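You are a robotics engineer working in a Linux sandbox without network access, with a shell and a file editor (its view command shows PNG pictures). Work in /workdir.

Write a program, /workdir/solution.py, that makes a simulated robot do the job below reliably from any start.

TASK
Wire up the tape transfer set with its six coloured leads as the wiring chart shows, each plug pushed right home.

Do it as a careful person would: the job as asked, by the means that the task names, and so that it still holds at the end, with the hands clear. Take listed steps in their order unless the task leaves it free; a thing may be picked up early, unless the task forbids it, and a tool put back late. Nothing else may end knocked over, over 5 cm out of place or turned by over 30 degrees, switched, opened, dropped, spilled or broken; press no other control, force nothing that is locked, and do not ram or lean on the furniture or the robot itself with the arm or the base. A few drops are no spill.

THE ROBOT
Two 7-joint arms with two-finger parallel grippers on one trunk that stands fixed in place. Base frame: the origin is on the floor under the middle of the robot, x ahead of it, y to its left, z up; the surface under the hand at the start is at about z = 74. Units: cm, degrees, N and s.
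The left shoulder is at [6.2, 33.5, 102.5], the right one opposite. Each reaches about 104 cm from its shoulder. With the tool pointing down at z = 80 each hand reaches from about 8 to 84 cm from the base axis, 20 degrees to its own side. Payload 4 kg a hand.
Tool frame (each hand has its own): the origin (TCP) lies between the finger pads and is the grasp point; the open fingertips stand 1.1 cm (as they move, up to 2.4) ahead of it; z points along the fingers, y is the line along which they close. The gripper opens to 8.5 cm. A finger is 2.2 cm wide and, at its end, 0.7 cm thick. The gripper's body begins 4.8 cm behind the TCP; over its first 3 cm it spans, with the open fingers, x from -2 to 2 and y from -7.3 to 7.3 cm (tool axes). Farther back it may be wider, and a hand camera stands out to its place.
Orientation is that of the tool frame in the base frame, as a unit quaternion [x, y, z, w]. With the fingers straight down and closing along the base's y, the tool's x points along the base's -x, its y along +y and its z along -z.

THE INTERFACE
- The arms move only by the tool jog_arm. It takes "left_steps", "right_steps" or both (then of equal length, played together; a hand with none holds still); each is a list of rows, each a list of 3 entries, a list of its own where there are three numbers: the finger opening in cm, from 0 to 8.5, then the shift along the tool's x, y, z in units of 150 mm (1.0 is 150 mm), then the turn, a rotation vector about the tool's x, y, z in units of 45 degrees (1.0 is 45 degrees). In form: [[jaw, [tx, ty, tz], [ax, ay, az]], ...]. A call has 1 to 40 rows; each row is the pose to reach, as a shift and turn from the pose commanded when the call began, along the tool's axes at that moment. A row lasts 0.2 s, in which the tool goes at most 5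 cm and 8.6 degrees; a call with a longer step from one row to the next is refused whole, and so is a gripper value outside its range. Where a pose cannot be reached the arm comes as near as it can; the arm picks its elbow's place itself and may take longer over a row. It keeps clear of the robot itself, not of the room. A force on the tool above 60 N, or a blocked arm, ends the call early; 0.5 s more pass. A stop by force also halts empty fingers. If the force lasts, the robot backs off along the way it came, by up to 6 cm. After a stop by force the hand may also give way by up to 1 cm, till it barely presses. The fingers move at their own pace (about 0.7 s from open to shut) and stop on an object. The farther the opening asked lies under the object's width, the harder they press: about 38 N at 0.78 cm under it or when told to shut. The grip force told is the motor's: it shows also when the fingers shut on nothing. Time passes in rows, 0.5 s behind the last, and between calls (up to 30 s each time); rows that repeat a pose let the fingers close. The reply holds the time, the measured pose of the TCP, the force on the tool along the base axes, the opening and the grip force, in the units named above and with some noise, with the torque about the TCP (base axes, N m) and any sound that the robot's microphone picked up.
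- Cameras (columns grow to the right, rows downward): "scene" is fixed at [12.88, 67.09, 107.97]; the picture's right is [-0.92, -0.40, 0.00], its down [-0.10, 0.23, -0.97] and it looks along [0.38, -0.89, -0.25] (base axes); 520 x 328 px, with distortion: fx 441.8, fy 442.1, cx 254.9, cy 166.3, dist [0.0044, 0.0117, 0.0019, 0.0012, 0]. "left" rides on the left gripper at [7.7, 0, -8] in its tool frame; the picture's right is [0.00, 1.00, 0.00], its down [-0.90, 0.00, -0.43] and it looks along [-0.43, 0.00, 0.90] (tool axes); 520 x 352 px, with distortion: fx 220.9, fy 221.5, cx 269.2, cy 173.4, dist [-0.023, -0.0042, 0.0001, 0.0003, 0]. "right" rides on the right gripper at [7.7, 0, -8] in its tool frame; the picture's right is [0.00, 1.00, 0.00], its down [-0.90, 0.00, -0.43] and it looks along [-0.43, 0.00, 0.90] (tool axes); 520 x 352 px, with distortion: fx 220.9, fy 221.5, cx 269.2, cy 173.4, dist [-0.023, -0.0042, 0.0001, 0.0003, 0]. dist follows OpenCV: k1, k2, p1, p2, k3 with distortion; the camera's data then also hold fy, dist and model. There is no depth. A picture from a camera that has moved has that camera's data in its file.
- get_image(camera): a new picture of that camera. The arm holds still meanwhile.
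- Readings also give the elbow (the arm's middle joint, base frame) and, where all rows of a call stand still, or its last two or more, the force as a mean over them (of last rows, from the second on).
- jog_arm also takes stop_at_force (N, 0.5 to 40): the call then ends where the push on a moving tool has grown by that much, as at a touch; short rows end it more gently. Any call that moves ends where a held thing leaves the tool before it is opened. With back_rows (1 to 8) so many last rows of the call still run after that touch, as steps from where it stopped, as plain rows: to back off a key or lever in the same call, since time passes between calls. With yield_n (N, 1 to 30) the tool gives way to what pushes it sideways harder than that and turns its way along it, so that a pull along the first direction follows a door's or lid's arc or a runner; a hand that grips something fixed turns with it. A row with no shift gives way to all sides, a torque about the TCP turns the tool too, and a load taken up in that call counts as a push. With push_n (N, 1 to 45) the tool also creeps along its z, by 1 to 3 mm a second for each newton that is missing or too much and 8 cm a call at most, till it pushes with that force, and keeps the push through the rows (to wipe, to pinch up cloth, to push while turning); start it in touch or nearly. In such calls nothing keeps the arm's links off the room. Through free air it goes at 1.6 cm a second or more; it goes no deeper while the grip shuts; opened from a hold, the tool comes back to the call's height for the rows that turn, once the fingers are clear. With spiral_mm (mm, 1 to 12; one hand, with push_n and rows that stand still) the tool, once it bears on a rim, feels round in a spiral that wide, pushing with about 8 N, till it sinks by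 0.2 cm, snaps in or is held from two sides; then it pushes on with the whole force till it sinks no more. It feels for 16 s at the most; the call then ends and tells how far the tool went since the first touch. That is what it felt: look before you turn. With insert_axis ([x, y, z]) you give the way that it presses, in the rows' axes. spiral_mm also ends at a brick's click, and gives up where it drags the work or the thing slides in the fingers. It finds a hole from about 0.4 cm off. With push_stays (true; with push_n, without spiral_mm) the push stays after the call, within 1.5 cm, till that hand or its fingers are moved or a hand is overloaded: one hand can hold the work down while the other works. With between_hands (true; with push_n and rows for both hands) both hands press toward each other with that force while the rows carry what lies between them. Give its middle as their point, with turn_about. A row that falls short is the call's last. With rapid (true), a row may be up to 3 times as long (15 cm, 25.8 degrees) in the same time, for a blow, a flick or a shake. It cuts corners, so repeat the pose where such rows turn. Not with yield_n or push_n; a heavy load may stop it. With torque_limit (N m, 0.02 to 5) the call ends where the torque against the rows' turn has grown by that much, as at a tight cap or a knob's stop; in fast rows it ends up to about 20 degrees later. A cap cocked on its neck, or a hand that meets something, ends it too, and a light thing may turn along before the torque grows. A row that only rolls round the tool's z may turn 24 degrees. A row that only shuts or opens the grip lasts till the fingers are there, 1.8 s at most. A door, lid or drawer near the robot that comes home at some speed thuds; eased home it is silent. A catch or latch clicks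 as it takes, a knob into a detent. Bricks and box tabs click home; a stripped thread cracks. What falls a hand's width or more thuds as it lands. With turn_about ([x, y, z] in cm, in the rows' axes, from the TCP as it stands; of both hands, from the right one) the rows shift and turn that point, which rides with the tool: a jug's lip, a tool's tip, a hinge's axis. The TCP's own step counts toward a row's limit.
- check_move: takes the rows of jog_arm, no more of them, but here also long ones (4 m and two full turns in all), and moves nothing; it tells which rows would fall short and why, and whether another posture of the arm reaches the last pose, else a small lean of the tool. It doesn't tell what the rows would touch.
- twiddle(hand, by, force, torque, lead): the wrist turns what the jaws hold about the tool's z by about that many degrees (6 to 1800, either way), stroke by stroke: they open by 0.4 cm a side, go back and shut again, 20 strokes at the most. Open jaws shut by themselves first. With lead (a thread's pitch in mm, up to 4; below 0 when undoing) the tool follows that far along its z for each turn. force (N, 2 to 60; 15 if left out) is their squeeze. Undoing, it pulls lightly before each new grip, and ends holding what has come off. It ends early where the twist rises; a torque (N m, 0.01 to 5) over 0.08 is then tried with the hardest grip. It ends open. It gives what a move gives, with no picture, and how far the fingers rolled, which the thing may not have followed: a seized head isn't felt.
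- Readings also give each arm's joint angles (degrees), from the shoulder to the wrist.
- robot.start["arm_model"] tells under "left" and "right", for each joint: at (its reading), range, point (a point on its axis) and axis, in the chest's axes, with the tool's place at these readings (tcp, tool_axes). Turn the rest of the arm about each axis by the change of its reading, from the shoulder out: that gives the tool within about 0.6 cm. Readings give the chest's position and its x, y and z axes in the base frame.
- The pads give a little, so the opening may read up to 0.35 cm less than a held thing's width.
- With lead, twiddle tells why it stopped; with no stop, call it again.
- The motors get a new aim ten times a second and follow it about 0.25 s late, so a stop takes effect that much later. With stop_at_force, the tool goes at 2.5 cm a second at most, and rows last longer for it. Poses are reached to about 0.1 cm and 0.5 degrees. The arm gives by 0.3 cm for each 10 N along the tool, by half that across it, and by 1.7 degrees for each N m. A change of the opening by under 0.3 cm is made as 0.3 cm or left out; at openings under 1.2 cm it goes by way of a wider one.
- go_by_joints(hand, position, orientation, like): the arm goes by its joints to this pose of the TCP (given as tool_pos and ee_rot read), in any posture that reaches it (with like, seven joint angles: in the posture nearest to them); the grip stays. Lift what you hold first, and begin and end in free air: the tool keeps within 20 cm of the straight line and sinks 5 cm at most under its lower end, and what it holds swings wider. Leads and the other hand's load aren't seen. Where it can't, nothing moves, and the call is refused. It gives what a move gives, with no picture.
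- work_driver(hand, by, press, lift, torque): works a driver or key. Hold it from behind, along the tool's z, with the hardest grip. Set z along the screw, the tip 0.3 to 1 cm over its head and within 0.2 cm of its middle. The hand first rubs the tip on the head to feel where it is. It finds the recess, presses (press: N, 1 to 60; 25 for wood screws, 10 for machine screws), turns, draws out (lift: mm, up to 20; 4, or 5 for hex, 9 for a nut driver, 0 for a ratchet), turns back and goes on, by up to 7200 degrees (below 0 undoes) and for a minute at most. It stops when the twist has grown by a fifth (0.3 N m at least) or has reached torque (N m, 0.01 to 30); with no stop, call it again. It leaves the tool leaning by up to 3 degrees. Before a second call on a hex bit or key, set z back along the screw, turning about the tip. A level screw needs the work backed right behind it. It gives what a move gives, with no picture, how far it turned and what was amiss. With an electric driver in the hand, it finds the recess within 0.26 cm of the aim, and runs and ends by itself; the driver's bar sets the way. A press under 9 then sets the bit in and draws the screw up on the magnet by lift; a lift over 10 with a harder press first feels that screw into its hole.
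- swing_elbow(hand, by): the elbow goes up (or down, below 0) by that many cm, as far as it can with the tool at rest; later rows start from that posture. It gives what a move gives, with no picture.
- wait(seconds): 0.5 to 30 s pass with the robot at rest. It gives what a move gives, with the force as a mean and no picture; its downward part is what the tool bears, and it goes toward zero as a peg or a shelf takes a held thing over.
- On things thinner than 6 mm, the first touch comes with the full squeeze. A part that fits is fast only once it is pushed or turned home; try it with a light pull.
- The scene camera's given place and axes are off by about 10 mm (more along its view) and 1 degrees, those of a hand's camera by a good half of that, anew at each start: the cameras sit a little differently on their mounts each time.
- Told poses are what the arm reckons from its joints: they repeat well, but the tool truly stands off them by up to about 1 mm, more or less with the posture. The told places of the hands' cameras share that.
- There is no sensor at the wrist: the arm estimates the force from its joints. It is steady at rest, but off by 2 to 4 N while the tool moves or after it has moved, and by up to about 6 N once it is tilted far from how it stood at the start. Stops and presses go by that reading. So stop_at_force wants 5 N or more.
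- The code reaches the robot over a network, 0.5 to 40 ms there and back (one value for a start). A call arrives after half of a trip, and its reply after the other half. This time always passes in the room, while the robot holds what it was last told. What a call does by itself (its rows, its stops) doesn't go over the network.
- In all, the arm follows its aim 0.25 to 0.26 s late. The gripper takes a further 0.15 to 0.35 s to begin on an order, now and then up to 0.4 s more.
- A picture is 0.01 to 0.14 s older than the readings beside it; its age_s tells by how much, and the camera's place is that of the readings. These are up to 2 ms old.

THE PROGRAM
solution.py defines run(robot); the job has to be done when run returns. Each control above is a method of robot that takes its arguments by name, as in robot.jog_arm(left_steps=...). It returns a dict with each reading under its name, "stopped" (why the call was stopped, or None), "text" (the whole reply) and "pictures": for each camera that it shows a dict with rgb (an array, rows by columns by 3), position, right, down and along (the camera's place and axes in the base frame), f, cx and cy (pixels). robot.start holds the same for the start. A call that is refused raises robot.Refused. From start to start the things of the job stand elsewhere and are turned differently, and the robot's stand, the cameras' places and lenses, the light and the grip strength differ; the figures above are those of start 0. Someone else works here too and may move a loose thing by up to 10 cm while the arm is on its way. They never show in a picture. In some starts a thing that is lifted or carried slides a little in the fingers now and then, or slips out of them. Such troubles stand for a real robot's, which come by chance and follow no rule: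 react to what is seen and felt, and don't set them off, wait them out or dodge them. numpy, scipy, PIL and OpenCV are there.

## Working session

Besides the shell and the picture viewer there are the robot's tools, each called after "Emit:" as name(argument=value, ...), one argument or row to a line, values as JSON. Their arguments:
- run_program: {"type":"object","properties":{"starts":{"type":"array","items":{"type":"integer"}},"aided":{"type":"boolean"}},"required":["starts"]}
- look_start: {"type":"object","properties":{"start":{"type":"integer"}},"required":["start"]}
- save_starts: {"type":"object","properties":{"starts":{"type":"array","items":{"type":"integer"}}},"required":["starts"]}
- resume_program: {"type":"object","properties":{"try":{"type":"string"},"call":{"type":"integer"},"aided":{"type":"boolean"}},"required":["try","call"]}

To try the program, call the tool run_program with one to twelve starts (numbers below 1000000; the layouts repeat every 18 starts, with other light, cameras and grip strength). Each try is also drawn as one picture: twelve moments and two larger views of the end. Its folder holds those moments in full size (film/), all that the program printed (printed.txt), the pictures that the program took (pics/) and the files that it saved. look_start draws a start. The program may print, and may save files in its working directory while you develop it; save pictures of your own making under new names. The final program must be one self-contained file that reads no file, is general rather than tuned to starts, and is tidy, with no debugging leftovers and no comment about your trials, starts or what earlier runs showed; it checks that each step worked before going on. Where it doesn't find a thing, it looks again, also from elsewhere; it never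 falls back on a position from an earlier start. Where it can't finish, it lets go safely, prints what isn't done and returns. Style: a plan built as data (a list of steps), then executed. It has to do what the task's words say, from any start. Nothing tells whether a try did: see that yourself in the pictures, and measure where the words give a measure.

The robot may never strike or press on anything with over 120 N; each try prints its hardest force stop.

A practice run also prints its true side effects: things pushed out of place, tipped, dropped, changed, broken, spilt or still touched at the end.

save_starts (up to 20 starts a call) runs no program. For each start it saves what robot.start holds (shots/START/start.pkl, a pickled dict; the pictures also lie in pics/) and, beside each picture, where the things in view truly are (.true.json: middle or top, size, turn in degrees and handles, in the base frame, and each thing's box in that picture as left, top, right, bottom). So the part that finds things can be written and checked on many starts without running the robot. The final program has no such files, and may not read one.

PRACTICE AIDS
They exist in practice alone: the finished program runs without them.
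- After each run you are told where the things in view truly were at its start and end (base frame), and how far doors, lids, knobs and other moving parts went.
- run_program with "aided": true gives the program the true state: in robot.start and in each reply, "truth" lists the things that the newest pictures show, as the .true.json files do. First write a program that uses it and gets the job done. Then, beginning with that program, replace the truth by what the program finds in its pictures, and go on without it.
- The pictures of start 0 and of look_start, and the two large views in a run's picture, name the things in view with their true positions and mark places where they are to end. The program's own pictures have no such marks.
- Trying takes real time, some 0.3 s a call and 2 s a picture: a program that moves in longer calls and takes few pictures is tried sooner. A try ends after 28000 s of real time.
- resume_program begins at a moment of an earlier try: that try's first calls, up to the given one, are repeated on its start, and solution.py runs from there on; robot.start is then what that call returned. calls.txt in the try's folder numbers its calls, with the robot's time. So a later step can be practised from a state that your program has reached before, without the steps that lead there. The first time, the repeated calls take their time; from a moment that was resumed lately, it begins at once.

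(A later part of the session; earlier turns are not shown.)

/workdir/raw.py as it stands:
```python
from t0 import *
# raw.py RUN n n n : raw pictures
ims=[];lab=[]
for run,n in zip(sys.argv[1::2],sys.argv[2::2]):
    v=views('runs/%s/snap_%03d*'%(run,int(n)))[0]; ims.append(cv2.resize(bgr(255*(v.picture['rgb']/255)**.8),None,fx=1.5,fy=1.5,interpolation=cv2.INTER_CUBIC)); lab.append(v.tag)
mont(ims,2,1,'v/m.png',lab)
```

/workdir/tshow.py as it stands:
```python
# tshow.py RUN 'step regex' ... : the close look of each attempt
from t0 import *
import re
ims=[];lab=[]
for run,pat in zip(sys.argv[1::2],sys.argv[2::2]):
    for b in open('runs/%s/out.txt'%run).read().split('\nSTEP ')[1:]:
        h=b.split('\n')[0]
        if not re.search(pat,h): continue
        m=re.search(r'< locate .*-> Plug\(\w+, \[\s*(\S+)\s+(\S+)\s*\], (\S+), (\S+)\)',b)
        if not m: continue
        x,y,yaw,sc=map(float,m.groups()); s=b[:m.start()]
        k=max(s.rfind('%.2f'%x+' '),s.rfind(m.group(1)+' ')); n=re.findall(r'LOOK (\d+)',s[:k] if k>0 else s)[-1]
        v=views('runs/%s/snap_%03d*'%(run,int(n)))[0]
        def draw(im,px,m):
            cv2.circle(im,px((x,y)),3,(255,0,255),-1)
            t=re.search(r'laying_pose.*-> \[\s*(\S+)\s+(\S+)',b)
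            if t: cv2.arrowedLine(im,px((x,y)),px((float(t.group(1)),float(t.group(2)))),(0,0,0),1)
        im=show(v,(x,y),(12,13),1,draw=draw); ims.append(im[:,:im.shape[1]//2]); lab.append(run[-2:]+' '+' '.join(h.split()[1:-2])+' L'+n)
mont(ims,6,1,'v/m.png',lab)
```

Emit:
run_program(
  starts=[500,502,503,505,506,507,511,512,514,515,516,517],
  aided=true,
)

```text
start 500: the program ran to its end; ended at 1070 s after 692 calls; force stops 0; side effects: none; picture: runs/026_start500/film.png
truly, at the start (base frame, cm): yellow lead middle [57.1, 10.4, 74.3]; yellow plug middle [58.1, 34.5, 74.6], turned -3.0 degrees; yellow plug middle [55.9, -13.7, 74.6], turned 177.0 degrees; white lead middle [41.9, 10.5, 74.3]; white plug middle [43.5, 34.6, 74.6], turned -4.0 degrees; white plug middle [40.0, -13.6, 74.6], turned 176.0 degrees; red lead middle [49.0, 13.2, 74.3]; red plug middle [50.4, 37.2, 74.6], turned 1.0 degrees; red plug middle [47.7, -10.9, 74.6], turned 177.0 degrees; grey lead middle [61.7, 2.0, 74.3]; grey plug middle [60.1, 26.1, 74.5], turned 4.0 degrees; grey plug middle [63.3, -22.0, 74.5], turned -176.0 degrees; green lead middle [53.0, 2.9, 74.3]; green plug middle [48.9, 26.6, 74.5], turned 4.0 degrees; green plug middle [53.9, -21.0, 74.5], turned 172.0 degrees; blue lead middle [52.9, -3.9, 74.3]
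truly, at the end (base frame, cm): yellow lead middle [53.1, 19.7, 76.0]; yellow plug middle [65.0, 28.1, 78.0], turned -90.0 degrees; yellow plug middle [65.1, 15.5, 78.0], turned -90.0 degrees; white lead middle [52.6, 19.3, 76.1]; white plug middle [65.0, 24.7, 78.0], turned -91.0 degrees; white plug middle [65.1, 12.1, 78.0], turned -90.0 degrees; red lead middle [52.6, 14.6, 75.9]; red plug middle [65.1, 21.3, 78.0], turned -90.0 degrees; red plug middle [65.0, 8.7, 78.0], turned -90.0 degrees; grey lead middle [53.5, -5.7, 75.7]; grey plug middle [65.0, 4.5, 78.0], turned -90.0 degrees; grey plug middle [65.0, -12.5, 78.0], turned -88.0 degrees; green lead middle [53.1, -8.4, 75.9]; green plug middle [65.3, 0.5, 78.0], turned -90.0 degrees; green plug middle [65.3, -17.5, 78.0], turned -90.0 degrees; blue lead middle [53.9, -15.2, 75.9]

start 502: the program ran to its end; ended at 1029 s after 676 calls; force stops 0; side effects: none; picture: runs/026_start502/film.png
truly, at the start (base frame, cm): yellow lead middle [43.8, 11.9, 74.3]; yellow plug middle [41.4, 35.9, 74.6], turned 2.0 degrees; yellow plug middle [44.9, -12.1, 74.6], turned 180.0 degrees; white lead middle [40.7, 3.0, 74.3]; white plug middle [43.1, 27.0, 74.7], turned -3.0 degrees; white plug middle [37.0, -20.8, 74.6], turned 173.0 degrees; red lead middle [41.4, 14.3, 74.3]; red plug middle [46.2, 37.8, 74.6], turned -5.0 degrees; red plug middle [36.4, -9.2, 74.6], turned 168.0 degrees; grey lead middle [49.0, 5.0, 74.3]; grey plug middle [46.9, 29.0, 74.6], turned 11.0 degrees; grey plug middle [49.0, -19.0, 74.5], turned 179.0 degrees; green lead middle [32.6, -10.0, 74.2]; green plug middle [31.6, 14.3, 74.5], turned 2.0 degrees; green plug middle [33.6, -34.3, 74.5], turned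 -178.0 degrees; blue lead middle [47.1, 12.9, 74.3]
truly, at the end (base frame, cm): yellow lead middle [43.1, 19.7, 76.0]; yellow plug middle [55.1, 28.1, 78.0], turned -90.0 degrees; yellow plug middle [55.1, 15.5, 78.0], turned -89.0 degrees; white lead middle [43.0, 18.0, 76.3]; white plug middle [55.1, 24.7, 78.0], turned -91.0 degrees; white plug middle [55.1, 12.1, 78.0], turned -89.0 degrees; red lead middle [43.0, 15.8, 76.1]; red plug middle [55.1, 21.3, 78.0], turned -91.0 degrees; red plug middle [55.1, 8.7, 78.0], turned -90.0 degrees; grey lead middle [43.1, -4.7, 75.7]; grey plug middle [55.1, 4.5, 78.0], turned -90.0 degrees; grey plug middle [55.1, -12.5, 78.0], turned -90.0 degrees; green lead middle [44.0, -10.2, 76.0]; green plug middle [55.3, 0.5, 78.0], turned -90.0 degrees; green plug middle [55.3, -17.5, 78.0], turned -90.0 degrees; blue lead middle [43.9, -15.1, 75.9]

start 503: the program ran to its end; ended at 1281 s after 796 calls; force stops 0; side effects: none; picture: runs/026_start503/film.png
truly, at the start (base frame, cm): yellow lead middle [45.1, -10.6, 74.3]; yellow plug middle [42.7, 13.4, 74.6], turned 5.0 degrees; yellow plug middle [48.7, -34.5, 74.6], turned -167.0 degrees; white lead middle [27.8, -19.8, 74.3]; white plug middle [29.1, 4.4, 74.6], turned -3.0 degrees; white plug middle [26.4, -43.9, 74.6], turned 177.0 degrees; red lead middle [35.7, -3.9, 74.3]; red plug middle [32.9, 20.0, 74.6], turned 2.0 degrees; red plug middle [38.4, -27.9, 74.6], turned -173.0 degrees; grey lead middle [51.6, -18.7, 74.3]; grey plug middle [49.8, 5.3, 74.5], turned 4.0 degrees; grey plug middle [53.3, -42.8, 74.5], turned -176.0 degrees; green lead middle [34.5, -13.2, 74.3]; green plug middle [37.8, 10.8, 74.5], turned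 -18.0 degrees; green plug middle [34.1, -37.5, 74.5], turned 180.0 degrees; blue lead middle [44.8, -30.1, 74.2]
truly, at the end (base frame, cm): yellow lead middle [42.9, -0.1, 76.0]; yellow plug middle [55.0, 8.1, 78.0], turned -90.0 degrees; yellow plug middle [55.1, -4.5, 78.0], turned -89.0 degrees; white lead middle [42.7, -0.7, 76.1]; white plug middle [55.1, 4.7, 78.0], turned -91.0 degrees; white plug middle [55.1, -7.9, 78.0], turned -90.0 degrees; red lead middle [42.6, -5.3, 75.9]; red plug middle [55.1, 1.3, 78.0], turned -90.0 degrees; red plug middle [55.1, -11.3, 77.9], turned -90.0 degrees; grey lead middle [43.9, -26.9, 76.1]; grey plug middle [55.1, -15.5, 78.0], turned -90.0 degrees; grey plug middle [55.0, -32.5, 78.0], turned -90.0 degrees; green lead middle [43.2, -27.5, 75.7]; green plug middle [55.4, -19.5, 78.0], turned 90.0 degrees; green plug middle [55.2, -37.5, 78.0], turned 90.0 degrees; blue lead middle [43.9, -35.2, 75.9]

start 505: the program ran to its end; ended at 1068 s after 713 calls; force stops 0; side effects: none; picture: runs/026_start505/film.png
truly, at the start (base frame, cm): yellow lead middle [38.2, 6.3, 74.3]; yellow plug middle [36.1, 30.3, 74.6], turned 5.0 degrees; yellow plug middle [40.2, -17.8, 74.6], turned -175.0 degrees; white lead middle [26.6, -3.8, 74.4]; white plug middle [24.5, 20.0, 74.6], turned 2.0 degrees; white plug middle [35.5, -25.3, 74.6], turned -139.0 degrees; red lead middle [36.5, -4.6, 74.3]; red plug middle [34.4, 19.5, 74.6], turned 4.0 degrees; red plug middle [38.1, -28.6, 74.6], turned -176.0 degrees; grey lead middle [46.2, -17.4, 74.3]; grey plug middle [46.6, 6.7, 74.5], turned -1.0 degrees; grey plug middle [45.8, -41.5, 74.5], turned 179.0 degrees; green lead middle [26.4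, -18.3, 74.2]; green plug middle [27.0, 6.1, 74.5], turned -1.0 degrees; green plug middle [25.8, -42.6, 74.5], turned 179.0 degrees; blue lead middle [34.8, -13.6, 74.3]
truly, at the end (base frame, cm): yellow lead middle [38.2, 10.3, 75.7]; yellow plug middle [50.1, 18.1, 78.0], turned -90.0 degrees; yellow plug middle [50.1, 5.5, 78.0], turned -90.0 degrees; white lead middle [37.7, 8.8, 76.0]; white plug middle [50.1, 14.7, 78.0], turned -90.0 degrees; white plug middle [50.1, 2.1, 78.0], turned -90.0 degrees; red lead middle [38.5, 2.5, 75.6]; red plug middle [50.1, 11.3, 78.0], turned -90.0 degrees; red plug middle [50.1, -1.3, 78.0], turned -90.0 degrees; grey lead middle [38.5, -15.5, 75.7]; grey plug middle [50.0, -5.5, 78.0], turned -90.0 degrees; grey plug middle [50.1, -22.5, 78.0], turned -89.0 degrees; green lead middle [38.1, -18.0, 76.0]; green plug middle [50.3, -9.5, 78.0], turned -90.0 degrees; green plug middle [50.3, -27.5, 78.0], turned -90.0 degrees; blue lead middle [38.8, -25.3, 75.7]

start 506: the program ran to its end; ended at 1047 s after 702 calls; force stops 0; side effects: none; picture: runs/026_start506/film.png
truly, at the start (base frame, cm): yellow lead middle [52.7, -2.6, 74.3]; yellow plug middle [54.6, 21.5, 74.6], turned -3.0 degrees; yellow plug middle [48.9, -26.4, 74.6], turned 166.0 degrees; white lead middle [32.5, -4.8, 74.3]; white plug middle [34.2, 19.3, 74.6], turned -4.0 degrees; white plug middle [30.5, -28.9, 74.6], turned 176.0 degrees; red lead middle [47.9, 0.1, 74.3]; red plug middle [48.6, 24.2, 74.6], turned -2.0 degrees; red plug middle [47.0, -24.0, 74.6], turned 178.0 degrees; grey lead middle [54.0, -13.8, 74.3]; grey plug middle [55.4, 10.3, 74.7], turned -1.0 degrees; grey plug middle [52.4,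 -37.9, 74.5], turned 177.0 degrees; green lead middle [39.9, -0.1, 74.2]; green plug middle [40.4, 24.2, 74.5], turned -1.0 degrees; green plug middle [39.4, -24.4, 74.5], turned 179.0 degrees; blue lead middle [43.3, -10.6, 74.2]
truly, at the end (base frame, cm): yellow lead middle [43.7, 8.4, 75.9]; yellow plug middle [55.1, 18.1, 78.0], turned -90.0 degrees; yellow plug middle [55.1, 5.5, 78.0], turned -90.0 degrees; white lead middle [42.7, 7.4, 75.8]; white plug middle [55.1, 14.7, 78.0], turned -90.0 degrees; white plug middle [55.1, 2.1, 78.0], turned -89.0 degrees; red lead middle [42.6, 5.5, 76.0]; red plug middle [55.1, 11.3, 78.0], turned -91.0 degrees; red plug middle [55.1, -1.3, 78.0], turned -90.0 degrees; grey lead middle [43.7, -15.7, 75.7]; grey plug middle [55.1, -5.5, 78.0], turned -90.0 degrees; grey plug middle [55.1, -22.5, 78.0], turned -90.0 degrees; green lead middle [43.1, -18.0, 75.9]; green plug middle [55.3, -9.5, 78.0], turned -90.0 degrees; green plug middle [55.3, -27.5, 78.0], turned -90.0 degrees; blue lead middle [43.9, -25.5, 75.9]

start 507: the program ran to its end; ended at 1163 s after 792 calls; force stops 0; side effects: none; picture: runs/026_start507/film.png
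truly, at the start (base frame, cm): yellow lead middle [58.8, 4.1, 74.3]; yellow plug middle [62.8, 27.9, 74.6], turned -13.0 degrees; yellow plug middle [57.5, -19.9, 74.6], turned -177.0 degrees; white lead middle [38.6, 3.6, 74.3]; white plug middle [40.8, 27.7, 74.6], turned -5.0 degrees; white plug middle [36.2, -20.4, 74.6], turned 175.0 degrees; red lead middle [48.3, 3.1, 74.4]; red plug middle [48.5, 27.1, 74.6], turned -2.0 degrees; red plug middle [45.7, -20.9, 74.6], turned 175.0 degrees; grey lead middle [62.3, -3.2, 74.3]; grey plug middle [64.8, 20.8, 74.5], turned -9.0 degrees; grey plug middle [61.3, -27.2, 74.5], turned 179.0 degrees; green lead middle [48.8, -15.0, 74.2]; green plug middle [42.9, 8.4, 74.5], turned 5.0 degrees; green plug middle [56.0, -38.1, 74.5], turned -165.0 degrees; blue lead middle [52.0, -3.3, 74.2]
truly, at the end (base frame, cm): yellow lead middle [53.1, 14.2, 76.1]; yellow plug middle [65.1, 23.1, 78.0], turned -90.0 degrees; yellow plug middle [65.1, 10.5, 78.0], turned -90.0 degrees; white lead middle [52.7, 14.2, 76.0]; white plug middle [65.1, 19.7, 78.0], turned -91.0 degrees; white plug middle [65.1, 7.1, 78.0], turned -90.0 degrees; red lead middle [52.7, 10.5, 76.0]; red plug middle [65.1, 16.3, 78.0], turned -91.0 degrees; red plug middle [65.1, 3.7, 78.0], turned -90.0 degrees; grey lead middle [53.7, -11.3, 75.7]; grey plug middle [65.1, -0.5, 78.0], turned -90.0 degrees; grey plug middle [65.1, -17.5, 78.0], turned -89.0 degrees; green lead middle [53.3, -13.8, 75.7]; green plug middle [65.3, -4.5, 78.0], turned -90.0 degrees; green plug middle [65.3, -22.5, 78.0], turned -90.0 degrees; blue lead middle [53.9, -20.1, 75.9]

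start 511: the program ran to its end; ended at 1096 s after 724 calls; force stops 0; side effects: none; picture: runs/026_start511/film.png
truly, at the start (base frame, cm): yellow lead middle [45.8, -1.6, 74.3]; yellow plug middle [53.0, 21.3, 74.6], turned -27.0 degrees; yellow plug middle [41.7, -25.3, 74.6], turned 170.0 degrees; white lead middle [34.7, 9.1, 74.3]; white plug middle [38.0, 33.0, 74.6], turned -8.0 degrees; white plug middle [31.2, -14.8, 74.6], turned 172.0 degrees; red lead middle [49.5, 5.0, 74.3]; red plug middle [46.9, 28.9, 74.6], turned 6.0 degrees; red plug middle [49.9, -19.1, 74.6], turned -177.0 degrees; grey lead middle [54.4, -11.2, 74.3]; grey plug middle [54.4, 12.9, 74.5], turned 0.0 degrees; grey plug middle [54.4, -35.3, 74.5], turned 180.0 degrees; green lead middle [39.0, -4.3, 74.2]; green plug middle [44.3, 19.5, 74.5], turned -13.0 degrees; green plug middle [33.8, -28.1, 74.5], turned 167.0 degrees; blue lead middle [47.2, -9.3, 74.4]
truly, at the end (base frame, cm): yellow lead middle [48.3, 13.8, 76.1]; yellow plug middle [60.1, 23.1, 78.0], turned -90.0 degrees; yellow plug middle [60.0, 10.5, 78.1], turned -90.0 degrees; white lead middle [47.7, 14.1, 75.9]; white plug middle [60.1, 19.7, 78.0], turned -90.0 degrees; white plug middle [60.1, 7.1, 78.0], turned -90.0 degrees; red lead middle [47.7, 9.8, 75.8]; red plug middle [60.1, 16.3, 78.0], turned -90.0 degrees; red plug middle [60.1, 3.7, 78.0], turned -89.0 degrees; grey lead middle [48.4, -10.1, 75.6]; grey plug middle [60.1, -0.5, 77.9], turned -90.0 degrees; grey plug middle [60.1, -17.5, 78.0], turned -90.0 degrees; green lead middle [48.1, -12.8, 76.0]; green plug middle [60.3, -4.5, 78.0], turned -90.0 degrees; green plug middle [60.2, -22.5, 78.0], turned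 -90.0 degrees; blue lead middle [48.9, -20.3, 75.8]

start 512: the program ran to its end; ended at 965 s after 648 calls; force stops 0; side effects: none; picture: runs/026_start512/film.png
truly, at the start (base frame, cm): yellow lead middle [46.0, -4.0, 74.3]; yellow plug middle [48.1, 20.0, 74.6], turned -9.0 degrees; yellow plug middle [45.0, -28.1, 74.6], turned 176.0 degrees; white lead middle [32.2, -11.7, 74.4]; white plug middle [26.7, 11.8, 74.6], turned 9.0 degrees; white plug middle [38.8, -34.8, 74.6], turned -165.0 degrees; red lead middle [44.1, -11.4, 74.3]; red plug middle [43.8, 12.8, 74.6], turned 1.0 degrees; red plug middle [44.3, -35.5, 74.6], turned -179.0 degrees; grey lead middle [48.1, -10.3, 74.3]; grey plug middle [49.8, 13.8, 74.5], turned -9.0 degrees; grey plug middle [47.5, -34.4, 74.5], turned 179.0 degrees; green lead middle [34.0, -22.5, 74.2]; green plug middle [33.8, 1.8, 74.5], turned 1.0 degrees; green plug middle [34.7, -46.8, 74.5], turned -178.0 degrees; blue lead middle [41.1, -21.3, 74.2]
truly, at the end (base frame, cm): yellow lead middle [43.0, 5.3, 76.0]; yellow plug middle [55.1, 13.1, 78.0], turned -90.0 degrees; yellow plug middle [55.1, 0.5, 78.1], turned -90.0 degrees; white lead middle [42.7, 4.2, 76.1]; white plug middle [55.1, 9.7, 78.0], turned -90.0 degrees; white plug middle [55.1, -2.9, 78.0], turned -90.0 degrees; red lead middle [42.8, -1.4, 75.9]; red plug middle [55.1, 6.3, 78.0], turned -90.0 degrees; red plug middle [55.1, -6.3, 78.0], turned -90.0 degrees; grey lead middle [43.4, -20.1, 75.7]; grey plug middle [55.1, -10.5, 78.0], turned -90.0 degrees; grey plug middle [55.1, -27.5, 78.0], turned -90.0 degrees; green lead middle [43.1, -23.1, 75.9]; green plug middle [55.3, -14.5, 78.0], turned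 -90.0 degrees; green plug middle [55.3, -32.5, 78.0], turned -90.0 degrees; blue lead middle [43.9, -30.3, 75.8]

start 514: the program ran to its end; ended at 952 s after 631 calls; force stops 0; side effects: none; picture: runs/026_start514/film.png
truly, at the start (base frame, cm): yellow lead middle [57.9, 2.1, 74.3]; yellow plug middle [52.4, 25.6, 74.6], turned 13.0 degrees; yellow plug middle [63.3, -21.5, 74.6], turned -167.0 degrees; white lead middle [37.4, 0.7, 74.3]; white plug middle [35.9, 24.8, 74.6], turned 3.0 degrees; white plug middle [38.7, -23.4, 74.6], turned -177.0 degrees; red lead middle [42.9, 2.7, 74.3]; red plug middle [41.9, 26.8, 74.6], turned 2.0 degrees; red plug middle [43.8, -21.4, 74.6], turned -178.0 degrees; grey lead middle [63.4, -8.4, 74.3]; grey plug middle [64.7, 15.7, 74.5], turned -3.0 degrees; grey plug middle [62.0, -32.4, 74.5], turned 177.0 degrees; green lead middle [53.9, -18.3, 74.3]; green plug middle [48.6, 4.9, 74.5], turned 1.0 degrees; green plug middle [57.3, -41.9, 74.5], turned 173.0 degrees; blue lead middle [51.4, -14.1, 74.2]
truly, at the end (base frame, cm): yellow lead middle [53.1, 9.2, 76.0]; yellow plug middle [65.0, 18.1, 78.0], turned -90.0 degrees; yellow plug middle [65.1, 5.5, 78.0], turned -90.0 degrees; white lead middle [52.7, 9.0, 76.0]; white plug middle [65.1, 14.7, 78.0], turned -91.0 degrees; white plug middle [65.1, 2.1, 78.0], turned -89.0 degrees; red lead middle [52.8, 5.7, 75.9]; red plug middle [65.1, 11.3, 78.0], turned -90.0 degrees; red plug middle [65.1, -1.3, 78.0], turned -89.0 degrees; grey lead middle [53.7, -15.8, 75.7]; grey plug middle [65.1, -5.5, 78.0], turned -90.0 degrees; grey plug middle [65.1, -22.5, 78.0], turned -89.0 degrees; green lead middle [53.2, -18.2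, 75.9]; green plug middle [65.3, -9.5, 78.0], turned -90.0 degrees; green plug middle [65.3, -27.5, 78.0], turned -90.0 degrees; blue lead middle [53.8, -25.3, 75.8]

start 515: the program ran to its end; ended at 1233 s after 740 calls; force stops 0; side effects: none; picture: runs/026_start515/film.png
truly, at the start (base frame, cm): yellow lead middle [47.7, -15.9, 74.3]; yellow plug middle [46.3, 8.2, 74.6], turned 3.0 degrees; yellow plug middle [48.9, -40.0, 74.6], turned -177.0 degrees; white lead middle [33.2, -7.5, 74.3]; white plug middle [35.2, 16.6, 74.6], turned -5.0 degrees; white plug middle [31.1, -31.5, 74.6], turned 175.0 degrees; red lead middle [42.7, -19.9, 74.3]; red plug middle [41.9, 4.2, 74.6], turned 2.0 degrees; red plug middle [43.5, -44.1, 74.6], turned -178.0 degrees; grey lead middle [56.5, -18.1, 74.3]; grey plug middle [57.8, 5.9, 74.5], turned -1.0 degrees; grey plug middle [54.8, -42.1, 74.5], turned 175.0 degrees; green lead middle [35.0, -28.9, 74.2]; green plug middle [36.9, -4.6, 74.5], turned -4.0 degrees; green plug middle [33.1, -53.1, 74.5], turned 175.0 degrees; blue lead middle [58.9, -28.5, 74.2]
truly, at the end (base frame, cm): yellow lead middle [48.3, -0.6, 75.9]; yellow plug middle [60.1, 8.1, 78.0], turned -90.0 degrees; yellow plug middle [60.1, -4.5, 78.0], turned -89.0 degrees; white lead middle [47.7, -0.7, 76.1]; white plug middle [60.1, 4.7, 78.0], turned -90.0 degrees; white plug middle [60.1, -7.9, 78.0], turned -90.0 degrees; red lead middle [47.6, -5.2, 75.9]; red plug middle [60.1, 1.3, 78.0], turned -90.0 degrees; red plug middle [60.2, -11.3, 78.0], turned -90.0 degrees; grey lead middle [48.6, -23.9, 75.6]; grey plug middle [60.1, -15.5, 78.0], turned -90.0 degrees; grey plug middle [60.1, -32.5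, 78.0], turned -90.0 degrees; green lead middle [48.6, -30.5, 75.9]; green plug middle [60.3, -19.5, 78.0], turned -90.0 degrees; green plug middle [60.3, -37.5, 78.0], turned -90.0 degrees; blue lead middle [50.0, -33.2, 76.1]

start 516: the program ran to its end; ended at 2809 s after 1880 calls; force stops 0; side effects: none; picture: runs/026_start516/film.png
truly, at the start (base frame, cm): yellow lead middle [47.8, 11.4, 74.3]; yellow plug middle [46.7, 35.5, 74.6], turned 2.0 degrees; yellow plug middle [48.6, -12.7, 74.6], turned -178.0 degrees; white lead middle [31.8, 7.0, 74.5]; white plug middle [35.9, 30.3, 74.6], turned -6.0 degrees; white plug middle [19.3, -11.9, 74.7], turned 119.0 degrees; red lead middle [28.3, 13.6, 74.3]; red plug middle [31.6, 37.6, 74.6], turned -8.0 degrees; red plug middle [24.8, -10.3, 74.6], turned 172.0 degrees; grey lead middle [44.0, 3.8, 74.4]; grey plug middle [49.0, 27.4, 74.6], turned -15.0 degrees; grey plug middle [39.1, -19.7, 74.6], turned 167.0 degrees; green lead middle [29.5, -8.9, 74.2]; green plug middle [29.4, 15.3, 74.5], turned -3.0 degrees; green plug middle [32.2, -33.1, 74.5], turned -175.0 degrees; blue lead middle [39.6, -9.6, 74.2]
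truly, at the end (base frame, cm): yellow lead middle [37.9, 19.7, 76.2]; yellow plug middle [50.0, 28.1, 78.0], turned -90.0 degrees; yellow plug middle [50.1, 15.5, 78.0], turned -90.0 degrees; white lead middle [37.9, 19.9, 76.0]; white plug middle [50.1, 24.7, 78.0], turned -91.0 degrees; white plug middle [50.1, 12.1, 78.0], turned -90.0 degrees; red lead middle [38.0, 17.3, 75.9]; red plug middle [50.1, 21.3, 78.0], turned -91.0 degrees; red plug middle [50.1, 8.7, 77.9], turned -90.0 degrees; grey lead middle [43.4, -0.3, 77.2]; grey plug middle [36.7, 12.6, 75.6], turned -34.0 degrees; grey plug middle [50.1, -12.6, 78.0], turned -88.0 degrees; green lead middle [40.2, -7.1, 76.1]; green plug middle [50.3, 0.5, 78.0], turned -90.0 degrees; green plug middle [50.3, -17.5, 78.0], turned -90.0 degrees; blue lead middle [39.3, -17.1, 75.7]
CRASH ^^^^^^^^^^^^^^^^^^^^^^^^^^^^
  File "solution.py", line 1458, in g
    t = max(x.reply['time_s'] for x in job.arms.values()); assert t < CAP, 'cap'; log('\nSTEP', s.action.__name__, *a, 'n=%d' % n, 't', t)
                                                                  ^^^^^^^
AssertionError: cap

start 517: the program ran to its end; ended at 1273 s after 849 calls; force stops 0; side effects: none; picture: runs/026_start517/film.png
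truly, at the start (base frame, cm): yellow lead middle [47.4, -0.7, 74.3]; yellow plug middle [47.2, 23.4, 74.6], turned 1.0 degrees; yellow plug middle [50.8, -24.3, 74.6], turned -158.0 degrees; white lead middle [33.1, -3.7, 74.3]; white plug middle [30.8, 20.3, 74.6], turned 5.0 degrees; white plug middle [35.2, -27.8, 74.6], turned -175.0 degrees; red lead middle [38.4, -3.1, 74.3]; red plug middle [38.3, 21.0, 74.6], turned 0.0 degrees; red plug middle [38.4, -27.3, 74.6], turned -180.0 degrees; grey lead middle [48.6, -9.2, 74.3]; grey plug middle [49.8, 14.5, 74.5], turned -7.0 degrees; grey plug middle [46.7, -32.9, 74.5], turned 170.0 degrees; green lead middle [32.9, -18.0, 74.2]; green plug middle [31.5, 6.3, 74.5], turned 3.0 degrees; green plug middle [34.3, -42.3, 74.5], turned -177.0 degrees; blue lead middle [50.7, -19.0, 74.4]
truly, at the end (base frame, cm): yellow lead middle [44.1, 7.6, 75.8]; yellow plug middle [55.1, 18.1, 78.0], turned -90.0 degrees; yellow plug middle [55.1, 5.5, 78.0], turned -90.0 degrees; white lead middle [42.6, 8.1, 76.0]; white plug middle [55.1, 14.7, 78.0], turned -91.0 degrees; white plug middle [55.1, 2.1, 78.0], turned -90.0 degrees; red lead middle [42.7, 4.3, 75.7]; red plug middle [55.1, 11.3, 78.0], turned -90.0 degrees; red plug middle [55.1, -1.3, 78.0], turned -90.0 degrees; grey lead middle [45.6, -18.9, 75.9]; grey plug middle [55.1, -5.5, 78.0], turned -90.0 degrees; grey plug middle [55.1, -22.5, 78.0], turned -89.0 degrees; green lead middle [43.7, -20.7, 75.7]; green plug middle [55.3, -9.5, 78.0], turned -90.0 degrees; green plug middle [55.3, -27.5, 78.0], turned -90.0 degrees; blue lead middle [45.1, -22.2, 75.9]
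```

```bash
cd /workdir; python3 shifts.py 026 | cut -c1-560; python3 tshow.py 026_start516 'yellow right|grey'
```

```text
500 pull_aside grey 0:(-3,-50,-88)n 1:(-3,-50,-87)nRake 2:(-12,-50,-87)cB+ 3:(-6,-75,-87)
500 yellow right 0:(-12,-38,-96)c 1:(-12,-38,-96)cSlide 2:(-10,-36,-92)nP+
500 red right 0:(-18,-39,-91)c 1:(-19,-39,-91)cSlide 2:(-20,-39,-88)cB+ 3:(-22,-40,-87)nP+
500 green right 0:(-13,-66,-75)m 1:(-13,-66,-75)mSlide 2:(-13,-66,-71)mTugF 3:(-13,-66,-71)mRake 4:(-15,-65,-70)nP+
500 blue right 0:(-15,-66,-85)m 1:(-16,-66,-78)mSlide 2:(-19,-67,-93)nP+
502 white right 0:(-20,-38,-81)m 1:(-20,-38,-80)mSlide 2:(-19,-38,-80)mC+ 3:(-17,-33,-71)mB+ 4:(-15,-33,-70)nP+
502 blue left 0:(-9,-29,80)m 1:(-9,-29,80)mRake 2:(-12,-29,78)mSlide 3:(-13,-29,84)nP+
503 pull_aside grey 0:(-3,-51,-86)n 1:(-3,-51,-86)nRake 2:(-13,-51,-90)cB+ 3:(-15,-76,-90)
503 yellow right 0:(-13,-39,-83)c 1:(-13,-39,-83)cSlide 2:(-12,-39,-81)cB+ 3:(-7,-40,-80)nP+
503 red right 0:(-17,-36,-68)c 1:(-17,-36,-68)cSlide 2:(-22,-35,-74)cB+ 3:(-19,-35,-68)cSlide 4:(-18,-38,-86)cB+ 5:(-24,-39,-99)cSlide 6:(-21,-41,-81)nP+
503 grey left 0:(-10,-28,86)c 1:(-10,-28,83)mC+ 2:(-14,-25,88)cB+ 3:(-20,-24,102)nP+
505 white right 0:(-17,-40,-68)c 1:(-19,-38,-72)cSlide 2:(-19,-39,-71)cB+ 3:(-16,-39,-72)nP+
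505 grey left 0:(-12,-29,98)c 1:(-12,-29,98)cAim- 2:(-12,-29,98)cAim- 3:(-12,-29,98)cC+ 4:(-16,-29,87)nP+
506 pull_aside grey 0:(-4,-56,-93)n 1:(-4,-56,-93)nRake 2:(-13,-55,-109)cB+ 3:(-9,-70,-95)nB+ 4:(-9,-66,-96)nB+ 5:(-6,-73,-96)
506 draw_out yellow 0:(-2,3,86)n 1:(-2,3,86)nRake 2:(-12,4,90)
506 red left 0:(-13,6,88)m 1:(-13,6,88)mSlide 2:(-16,9,101)nP+
506 yellow right 0:(-9,-40,-75)c 1:(-9,-40,-75)cSlide 2:(-7,-37,-62)nP+
506 draw_out grey 0:(-3,-25,85)n 1:(-3,-25,85)nRake 2:(-14,-25,96)
506 blue left 0:(-14,-29,94)m 1:(-14,-29,94)mSlide 2:(-13,-25,82)nP+
507 pull_aside grey 0:(-5,-50,-91)n 1:(-5,-50,-91)nRake 2:(-12,-50,-85)cB+ 3:(-17,-76,-100)
507 yellow left 0:(-8,-2,69)c 1:(-8,-2,69)cSlide 2:(-9,-1,82)nP+
507 yellow right 0:(-13,-41,-83)c 1:(-13,-41,-83)cSlide 2:(-12,-36,-78)nP+
507 green left 0:(-21,-26,113)nP+PUSH- 1:(-19,-25,49)nF+
507 grey left 0:(-8,-29,80)n 1:(-8,-29,79)cAim- 2:(-8,-29,81)cC+ 3:(-11,-29,66)cSlide 4:(-14,-28,84)nP+
507 grey right 0:(-16,-65,-97)m 1:(-20,-60,-80)mSlide 2:(-24,-59,-103)nP+
511 yellow right 0:(-21,-40,-92)c 1:(-21,-40,-92)cSlide 2:(-20,-39,-88)cB+ 3:(-16,-36,-68)cSlide 4:(-18,-36,-78)cB+ 5:(-13,-35,-79)cSlide 6:(-15,-35,-80)cB+ 7:(-17,-36,-80)cSlide 8:(-16,-36,-78)cP+
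511 red right 0:(-11,-41,-73)c 1:(-11,-40,-64)cSlide 2:(-13,-34,-50)nP+
511 grey left 0:(-8,-27,87)c 1:(-8,-27,87)cAim- 2:(-8,-27,87)cAim- 3:(-8,-27,87)cC+ 4:(-12,-25,76)nP+
512 yellow right 0:(-11,-37,-83)c 1:(-11,-37,-83)cSlide 2:(-10,-39,-75)cB+ 3:(-19,-37,-107)nP+
512 grey left 0:(-9,-28,95)c 1:(-9,-28,96)cAim- 2:(-9,-28,97)cAim- 3:(-9,-28,97)mC+ 4:(-13,-26,89)nP+
514 pull_aside grey 0:(-4,-51,-93)n 1:(-4,-51,-94)nRake 2:(-13,-51,-107)cB+ 3:(-8,-74,-93)
514 yellow right 0:(-6,-36,-66)c 1:(-6,-36,-66)cSlide 2:(-11,-32,-70)cB+ 3:(-9,-36,-65)nP+
515 blue left 0:(-14,-26,40)m 1:(-11,-24,71)cSlide 2:(-12,-24,77)nB+ 3:(-14,-24,68)nB+ 4:(-17,-25,78)nB+ 5:(-21,-23,82)nP+
516 draw_out yellow 0:(-5,7,90)n 1:(-5,7,90)nRake 2:(-13,7,90)
516 yellow right 0:(-3,-36,-61)n 1:(-3,-36,-62)nC- 2:(-3,-36,-57)nRake 3:(-8,-35,-45)nP+
516 grey left 0:None 1:None 2:None 3:NoneTugF 4:None 5:None 6:None 7:NoneTugF 8:None 9:None 10:(-2,-28,-99)mRake 11:(-1,-25,-100)cRake 12:None 13:(-14,-15,51)mAim- 14:None 15:NoneTugF
516 grey right 0:(-15,-50,-101)c 1:(-16,-48,-99)cSlide 2:(-15,-49,-95)nP+
516 confirm grey left 0:(-1,-20,82)m 1:NoneTugT 2:NoneTugT 3:NoneTugF 4:NoneTugF 5:NoneTugT 6:NoneTugT
517 yellow left 0:(-9,-4,89)c 1:(-9,-4,89)cAim- 2:(-9,-4,89)cAim- 3:(-9,-4,89)cC+ 4:(-11,-0,89)nP+
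517 yellow right 0:(-10,-42,-77)c 1:(-10,-42,-77)cSlide 2:(-14,-39,-88)cB+ 3:(-18,-37,-108)nP+
517 white right 0:(-22,-39,-82)c 1:(-23,-36,-80)cSlide 2:(-22,-36,-76)cB+ 3:(-19,-37,-73)nP+
517 blue left 0:(-16,-17,97)c 1:(-16,-17,99)cSlide 2:(-16,-17,102)mC+ 3:(-19,-25,113)mTugT 4:(-21,-19,149)cB+ 5:(-22,-22,156)nP+
517 grey left 0:(-13,-20,-83)m 1:(-20,-32,81)mSlide 2:(-16,-29,82)nP+
517 confirm red right 0:(-5,-19,-3)c 1:(-5,-19,-3)cSlide 2:(-7,-21,-18)nP+
```

View /workdir/v/m.png

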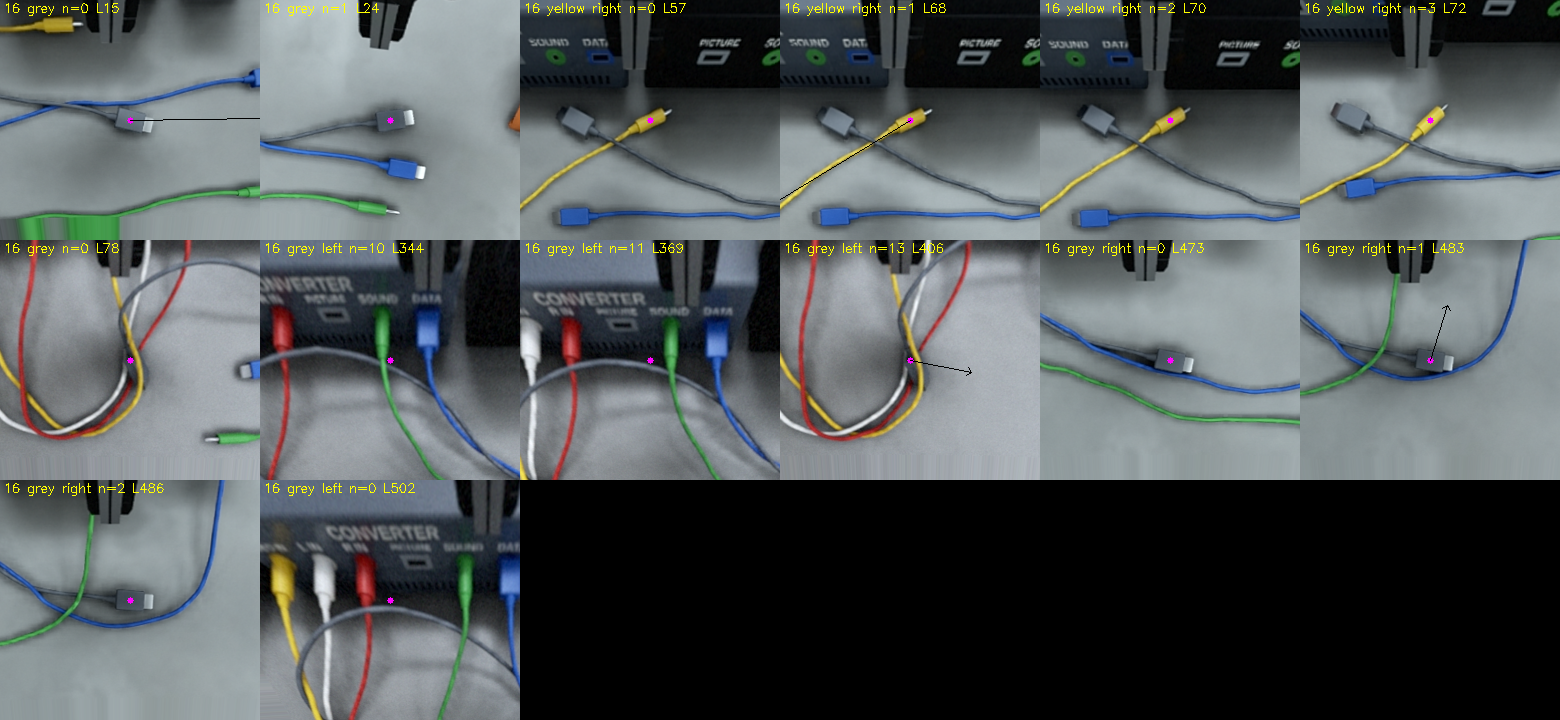

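```bash
cd /workdir && awk '/^STEP/{on=($0~/grey left/)} on' runs/026_start516/out.txt | grep "^STEP\|cord_grip\| drag\|take \[\|< tug" | sed 's/arr([^)]*)//g; s/ q .* stopped/ stopped/' | cut -c1-175 | head -64; grep -n "shows_plug.*False" runs/026*/out.txt; grep -B3 "shows_plug.*False" runs/026_start517/out.txt | grep LOOK; grep -h "pop" runs/026*/out.txt runs/024*/out.txt | cut -c1-200
```

```text
STEP plug_in grey left n=0 t 752.4
STEP plug_in grey left n=1 t 827.3
   cord_grip [., grey, left, , ] -> None
 < tug [grey, left, 1] -> False
STEP plug_in grey left n=2 t 895.4
   cord_grip [., grey, left, , ] -> None
 < tug [grey, left, 2] -> False
STEP plug_in grey left n=3 t 978.0
   cord_grip [., grey, left, , ] -> Grip(left, [-35.4 -28.4  76.4  90.    0.    0. ], 1.50, 0.45, 0.45)
   take [Grip(left, [-35.4 -28.4  76.4  90.    0.    0. ], 1.50, 0.45, 0.45), .] -> False
 < tug [grey, left, 3] -> True
STEP plug_in grey left n=4 t 1098.4
   cord_grip [., grey, left, , ] -> None
 < tug [grey, left, 4] -> False
STEP plug_in grey left n=5 t 1196.8
   cord_grip [., grey, left, , ] -> None
 < tug [grey, left, 5] -> False
STEP plug_in grey left n=6 t 1280.4
   cord_grip [., grey, left, , ] -> None
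 < tug [grey, left, 6] -> False
STEP plug_in grey left n=7 t 1351.7
   cord_grip [., grey, left, , ] -> Grip(left, [-35.4 -41.6  76.4  90.    0.    0. ], 1.50, 0.45, 0.45)
   take [Grip(left, [-35.4 -41.6  76.4  90.    0.    0. ], 1.50, 0.45, 0.45), .] -> False
 < tug [grey, left, 7] -> True
STEP plug_in grey left n=8 t 1453.2
   cord_grip [., grey, left, , ] -> None
 < tug [grey, left, 8] -> False
STEP plug_in grey left n=9 t 1545.9
   cord_grip [., grey, left, , ] -> None
 < tug [grey, left, 9] -> False
STEP plug_in grey left n=10 t 1630.2
   cord_grip [., grey, left, , ] -> None
STEP plug_in grey left n=11 t 1724.4
   cord_grip [., grey, left, , ] -> None
STEP plug_in grey left n=12 t 1779.3
   cord_grip [., grey, left, , ] -> None
 < tug [grey, left, 12] -> False
STEP plug_in grey left n=13 t 1851.3
   cord_grip [., grey, left, , ] -> None
   cord_grip [., grey, left, , ] -> None
 < tug [grey, left, 13] -> False
STEP plug_in grey left n=14 t 1926.9
   cord_grip [., grey, left, , ] -> None
 < tug [grey, left, 14] -> False
STEP plug_in grey left n=15 t 2011.5
   cord_grip [., grey, left, , ] -> Grip(left, [-35.4 -37.1  76.4  90.    0.    0. ], 1.50, 0.45, 0.45)
   take [Grip(left, [-35.4 -37.1  76.4  90.    0.    0. ], 1.50, 0.45, 0.45), .] -> False
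 < tug [grey, left, 15] -> True
STEP confirm grey left n=0 t 2307.5
STEP confirm grey left n=1 t 2377.8
   cord_grip [., grey, left, , ] -> Grip(left, [ -7.23 -40.34  76.53 -10.     8.     0.  ], 1.50, 0.45, 0.45)
   take [Grip(left, [ -7.23 -40.34  76.53 -10.     8.     0.  ], 1.50, 0.45, 0.45), .] -> True
    l drag FAIL [-15.01 -46.07  79.03 -10.     8.     0.  ] e [ 7.99  5.89 -0.2   0.13 -0.51 -0.04] F [ 2.6  0.9 -2.4] w 0.23 stopped in row 7 (left hand): the force on the to
 < tug [grey, left, 1] -> True
STEP confirm grey left n=2 t 2454.8
   cord_grip [., grey, left, , ] -> Grip(left, [ -7.26 -39.63  76.64 -10.    24.     0.  ], 1.50, 0.45, 0.45)
   take [Grip(left, [ -7.26 -39.63  76.64 -10.    24.     0.  ], 1.50, 0.45, 0.45), .] -> True
    l drag FAIL [-15.11 -45.34  79.14 -10.    24.     0.  ] e [ 8.06  5.82 -0.47  0.05 -0.    0.01] F [ 1.3 -0.6 -0.1] w 0.2 stopped in row 6 (left hand): the force on the too
 < tug [grey, left, 2] -> True
STEP confirm grey left n=3 t 2526.8
   cord_grip [., grey, left, , ] -> Grip(left, [ -7.25 -38.41  76.61  10.    16.     0.  ], 1.50, 0.45, 0.45)
   take [Grip(left, [ -7.25 -38.41  76.61  10.    16.     0.  ], 1.50, 0.45, 0.45), .] -> False
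 < tug [grey, left, 3] -> True
STEP confirm grey left n=4 t 2596.3
runs/026_start517/out.txt:1335:   shows_plug [red, right] -> False
  LOOK 155 map_from
  LOOK 156 map_from
    l slide  [-23.88 -18.25  77.02 114.41   0.     0.  ] e [-0.43 -0.08 -0.05 -0.11  0.25  0.03] F [-1.9 -0.2 -0.4] w 0.0 q  heard: pop t 801.2
```

```bash
cd /workdir && python3 - <<'E'
import re
s=open('runs/026_start516/out.txt').read()
for key in ('draw_out grey n=0','plug_in grey left n=3','confirm grey left n=2','confirm grey left n=6'):
    b=s[s.index('STEP '+key):]; b=b[:b.index('\nSTEP')]
    L=re.findall(r'LOOK (\d+)',b); print(key,L[0],L[-1])
E
```

```text
draw_out grey n=0 75 88
plug_in grey left n=3 170 195
confirm grey left n=2 535 549Traceback (most recent call last):
  File "<stdin>", line 4, in <module>
ValueError: substring not found
```

```bash
cd /workdir && grep -B9 -A2 "heard: pop" runs/026_start517/out.txt | cut -c1-170; python3 raw.py 026_start516 75 026_start516 195 026_start516 549 026_start517 $(grep -B9 "heard: pop" runs/026_start517/out.txt | grep -o "LOOK [0-9]*" | tail -1 | cut -d' ' -f2)
```

```text
   hindrance [Plug(blue, [-15.71 -16.98], 99.41, 0.75)] -> cord
>> slide [Plug(blue, [-15.71 -16.98], 99.41, 0.75)]
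   laying_pose [Plug(blue, [-15.71 -16.98], 99.41, 0.75), Grip(left, [-15.66 -17.28  77.2   99.41   0.     0.  ], 0.00, 1.65, 0.80), [-15.71 -16.98]] -> [-23.88 -18.25  7
    l travel  [-15.66 -17.28  83.2   99.41   0.     0.  ] e [-0.04  0.06 -0.11 -0.21  0.34  0.14] F [ 1.5 -0.1  0.8] w 0.0 q   t 791.1
  LOOK 117 hover
   hover [Grip(left, [-15.66 -17.28  77.2   99.41   0.     0.  ], 0.00, 1.65, 0.80), Plug(blue, [-15.71 -16.98], 99.41, 0.75)] -> Grip(left, [-15.49 -17.25  77.2   99.51 
    l slide  [-15.49 -17.25  78.7   99.51   0.     0.  ] e [-0.08  0.04 -0.17  0.1   0.16 -0.01] F [0.6 1.  0.5] w 0.0 q   t 792.5
    l settle  [-15.49 -17.25  78.7   99.51   0.     0.  ] e [0.03 0.05 0.05 0.1  0.09 0.07] F [ 0.4  0.7 -0.3] w 0.0 q   t 793.4
    l slide  [-15.49 -17.25  76.95  99.51   0.     0.  ] e [0.04 0.01 0.32 0.1  0.09 0.07] F [-0.8  2.   6.8] w 0.0 q   t 795.3
    l slide  [-23.88 -18.25  77.02 114.41   0.     0.  ] e [-0.43 -0.08 -0.05 -0.11  0.25  0.03] F [-1.9 -0.2 -0.4] w 0.0 q  heard: pop t 801.2
    l slide  [-23.88 -18.25  83.02 114.41   0.     0.  ] e [-0.01  0.02  0.07 -0.05 -0.06  0.1 ] F [1.2 1.  0.8] w 0.0 q   t 802.5
 < slide [Plug(blue, [-15.71 -16.98], 99.41, 0.75)] -> True
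```

View /workdir/v/m.png

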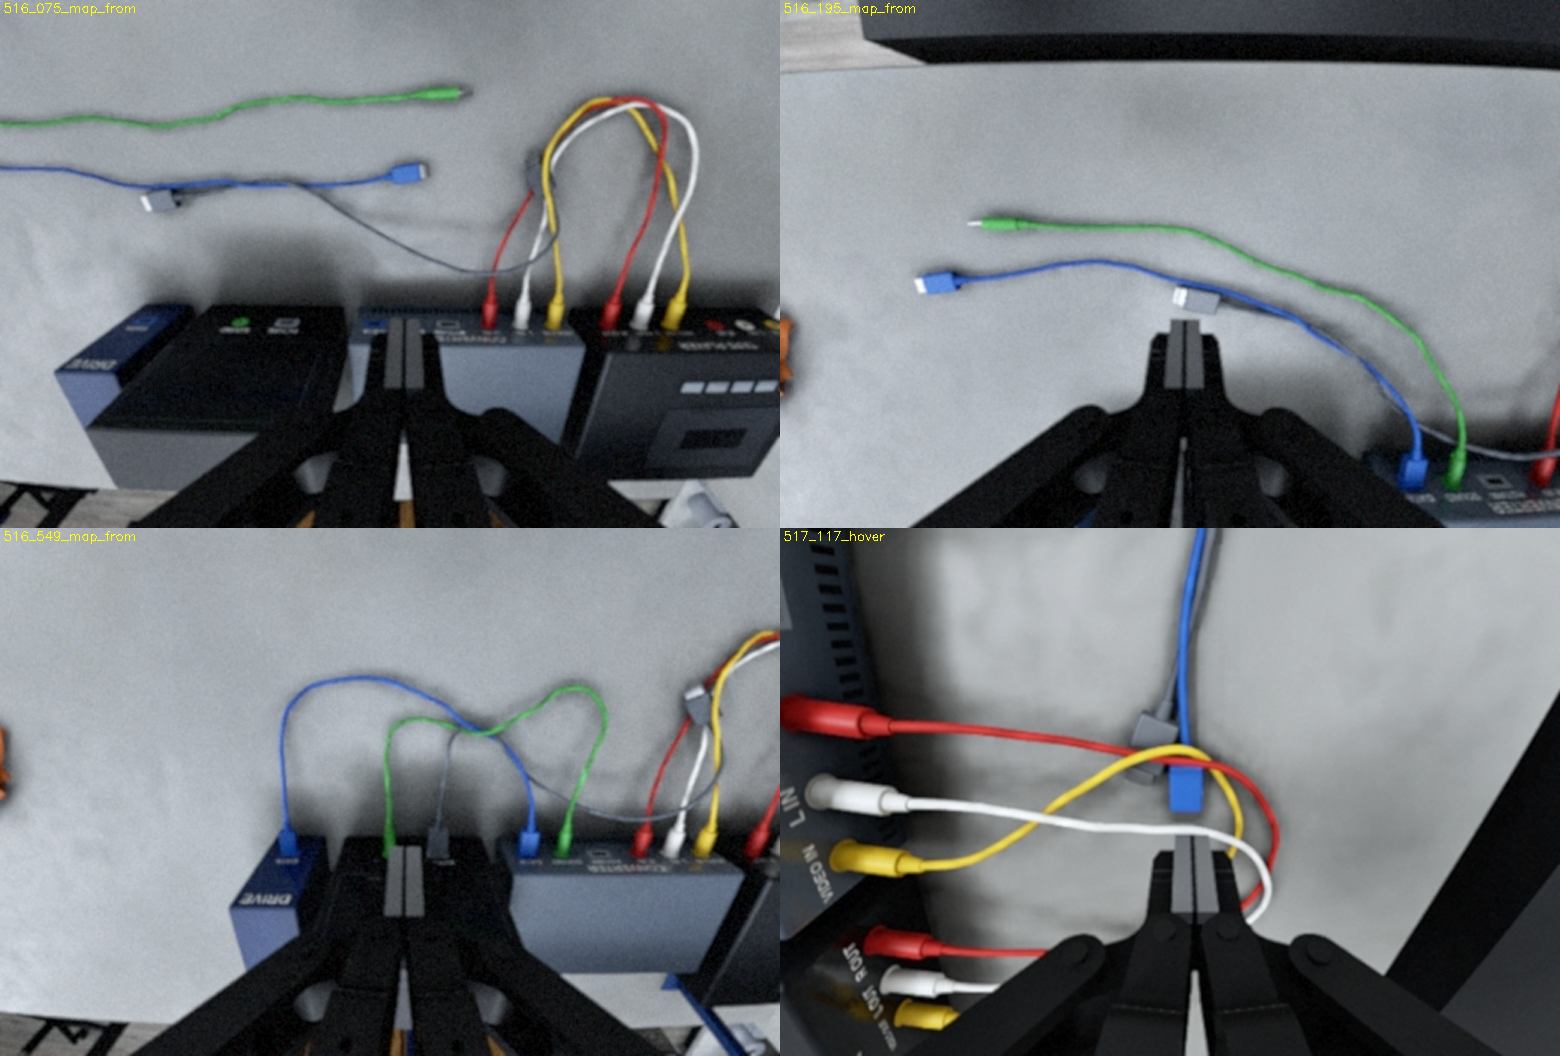

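```bash
cd /workdir && python3 tshow.py 026_start511 'yellow right' 026_start503 'red right' 026_start505 'grey left n=[13]'
```

```text
(no output)
```

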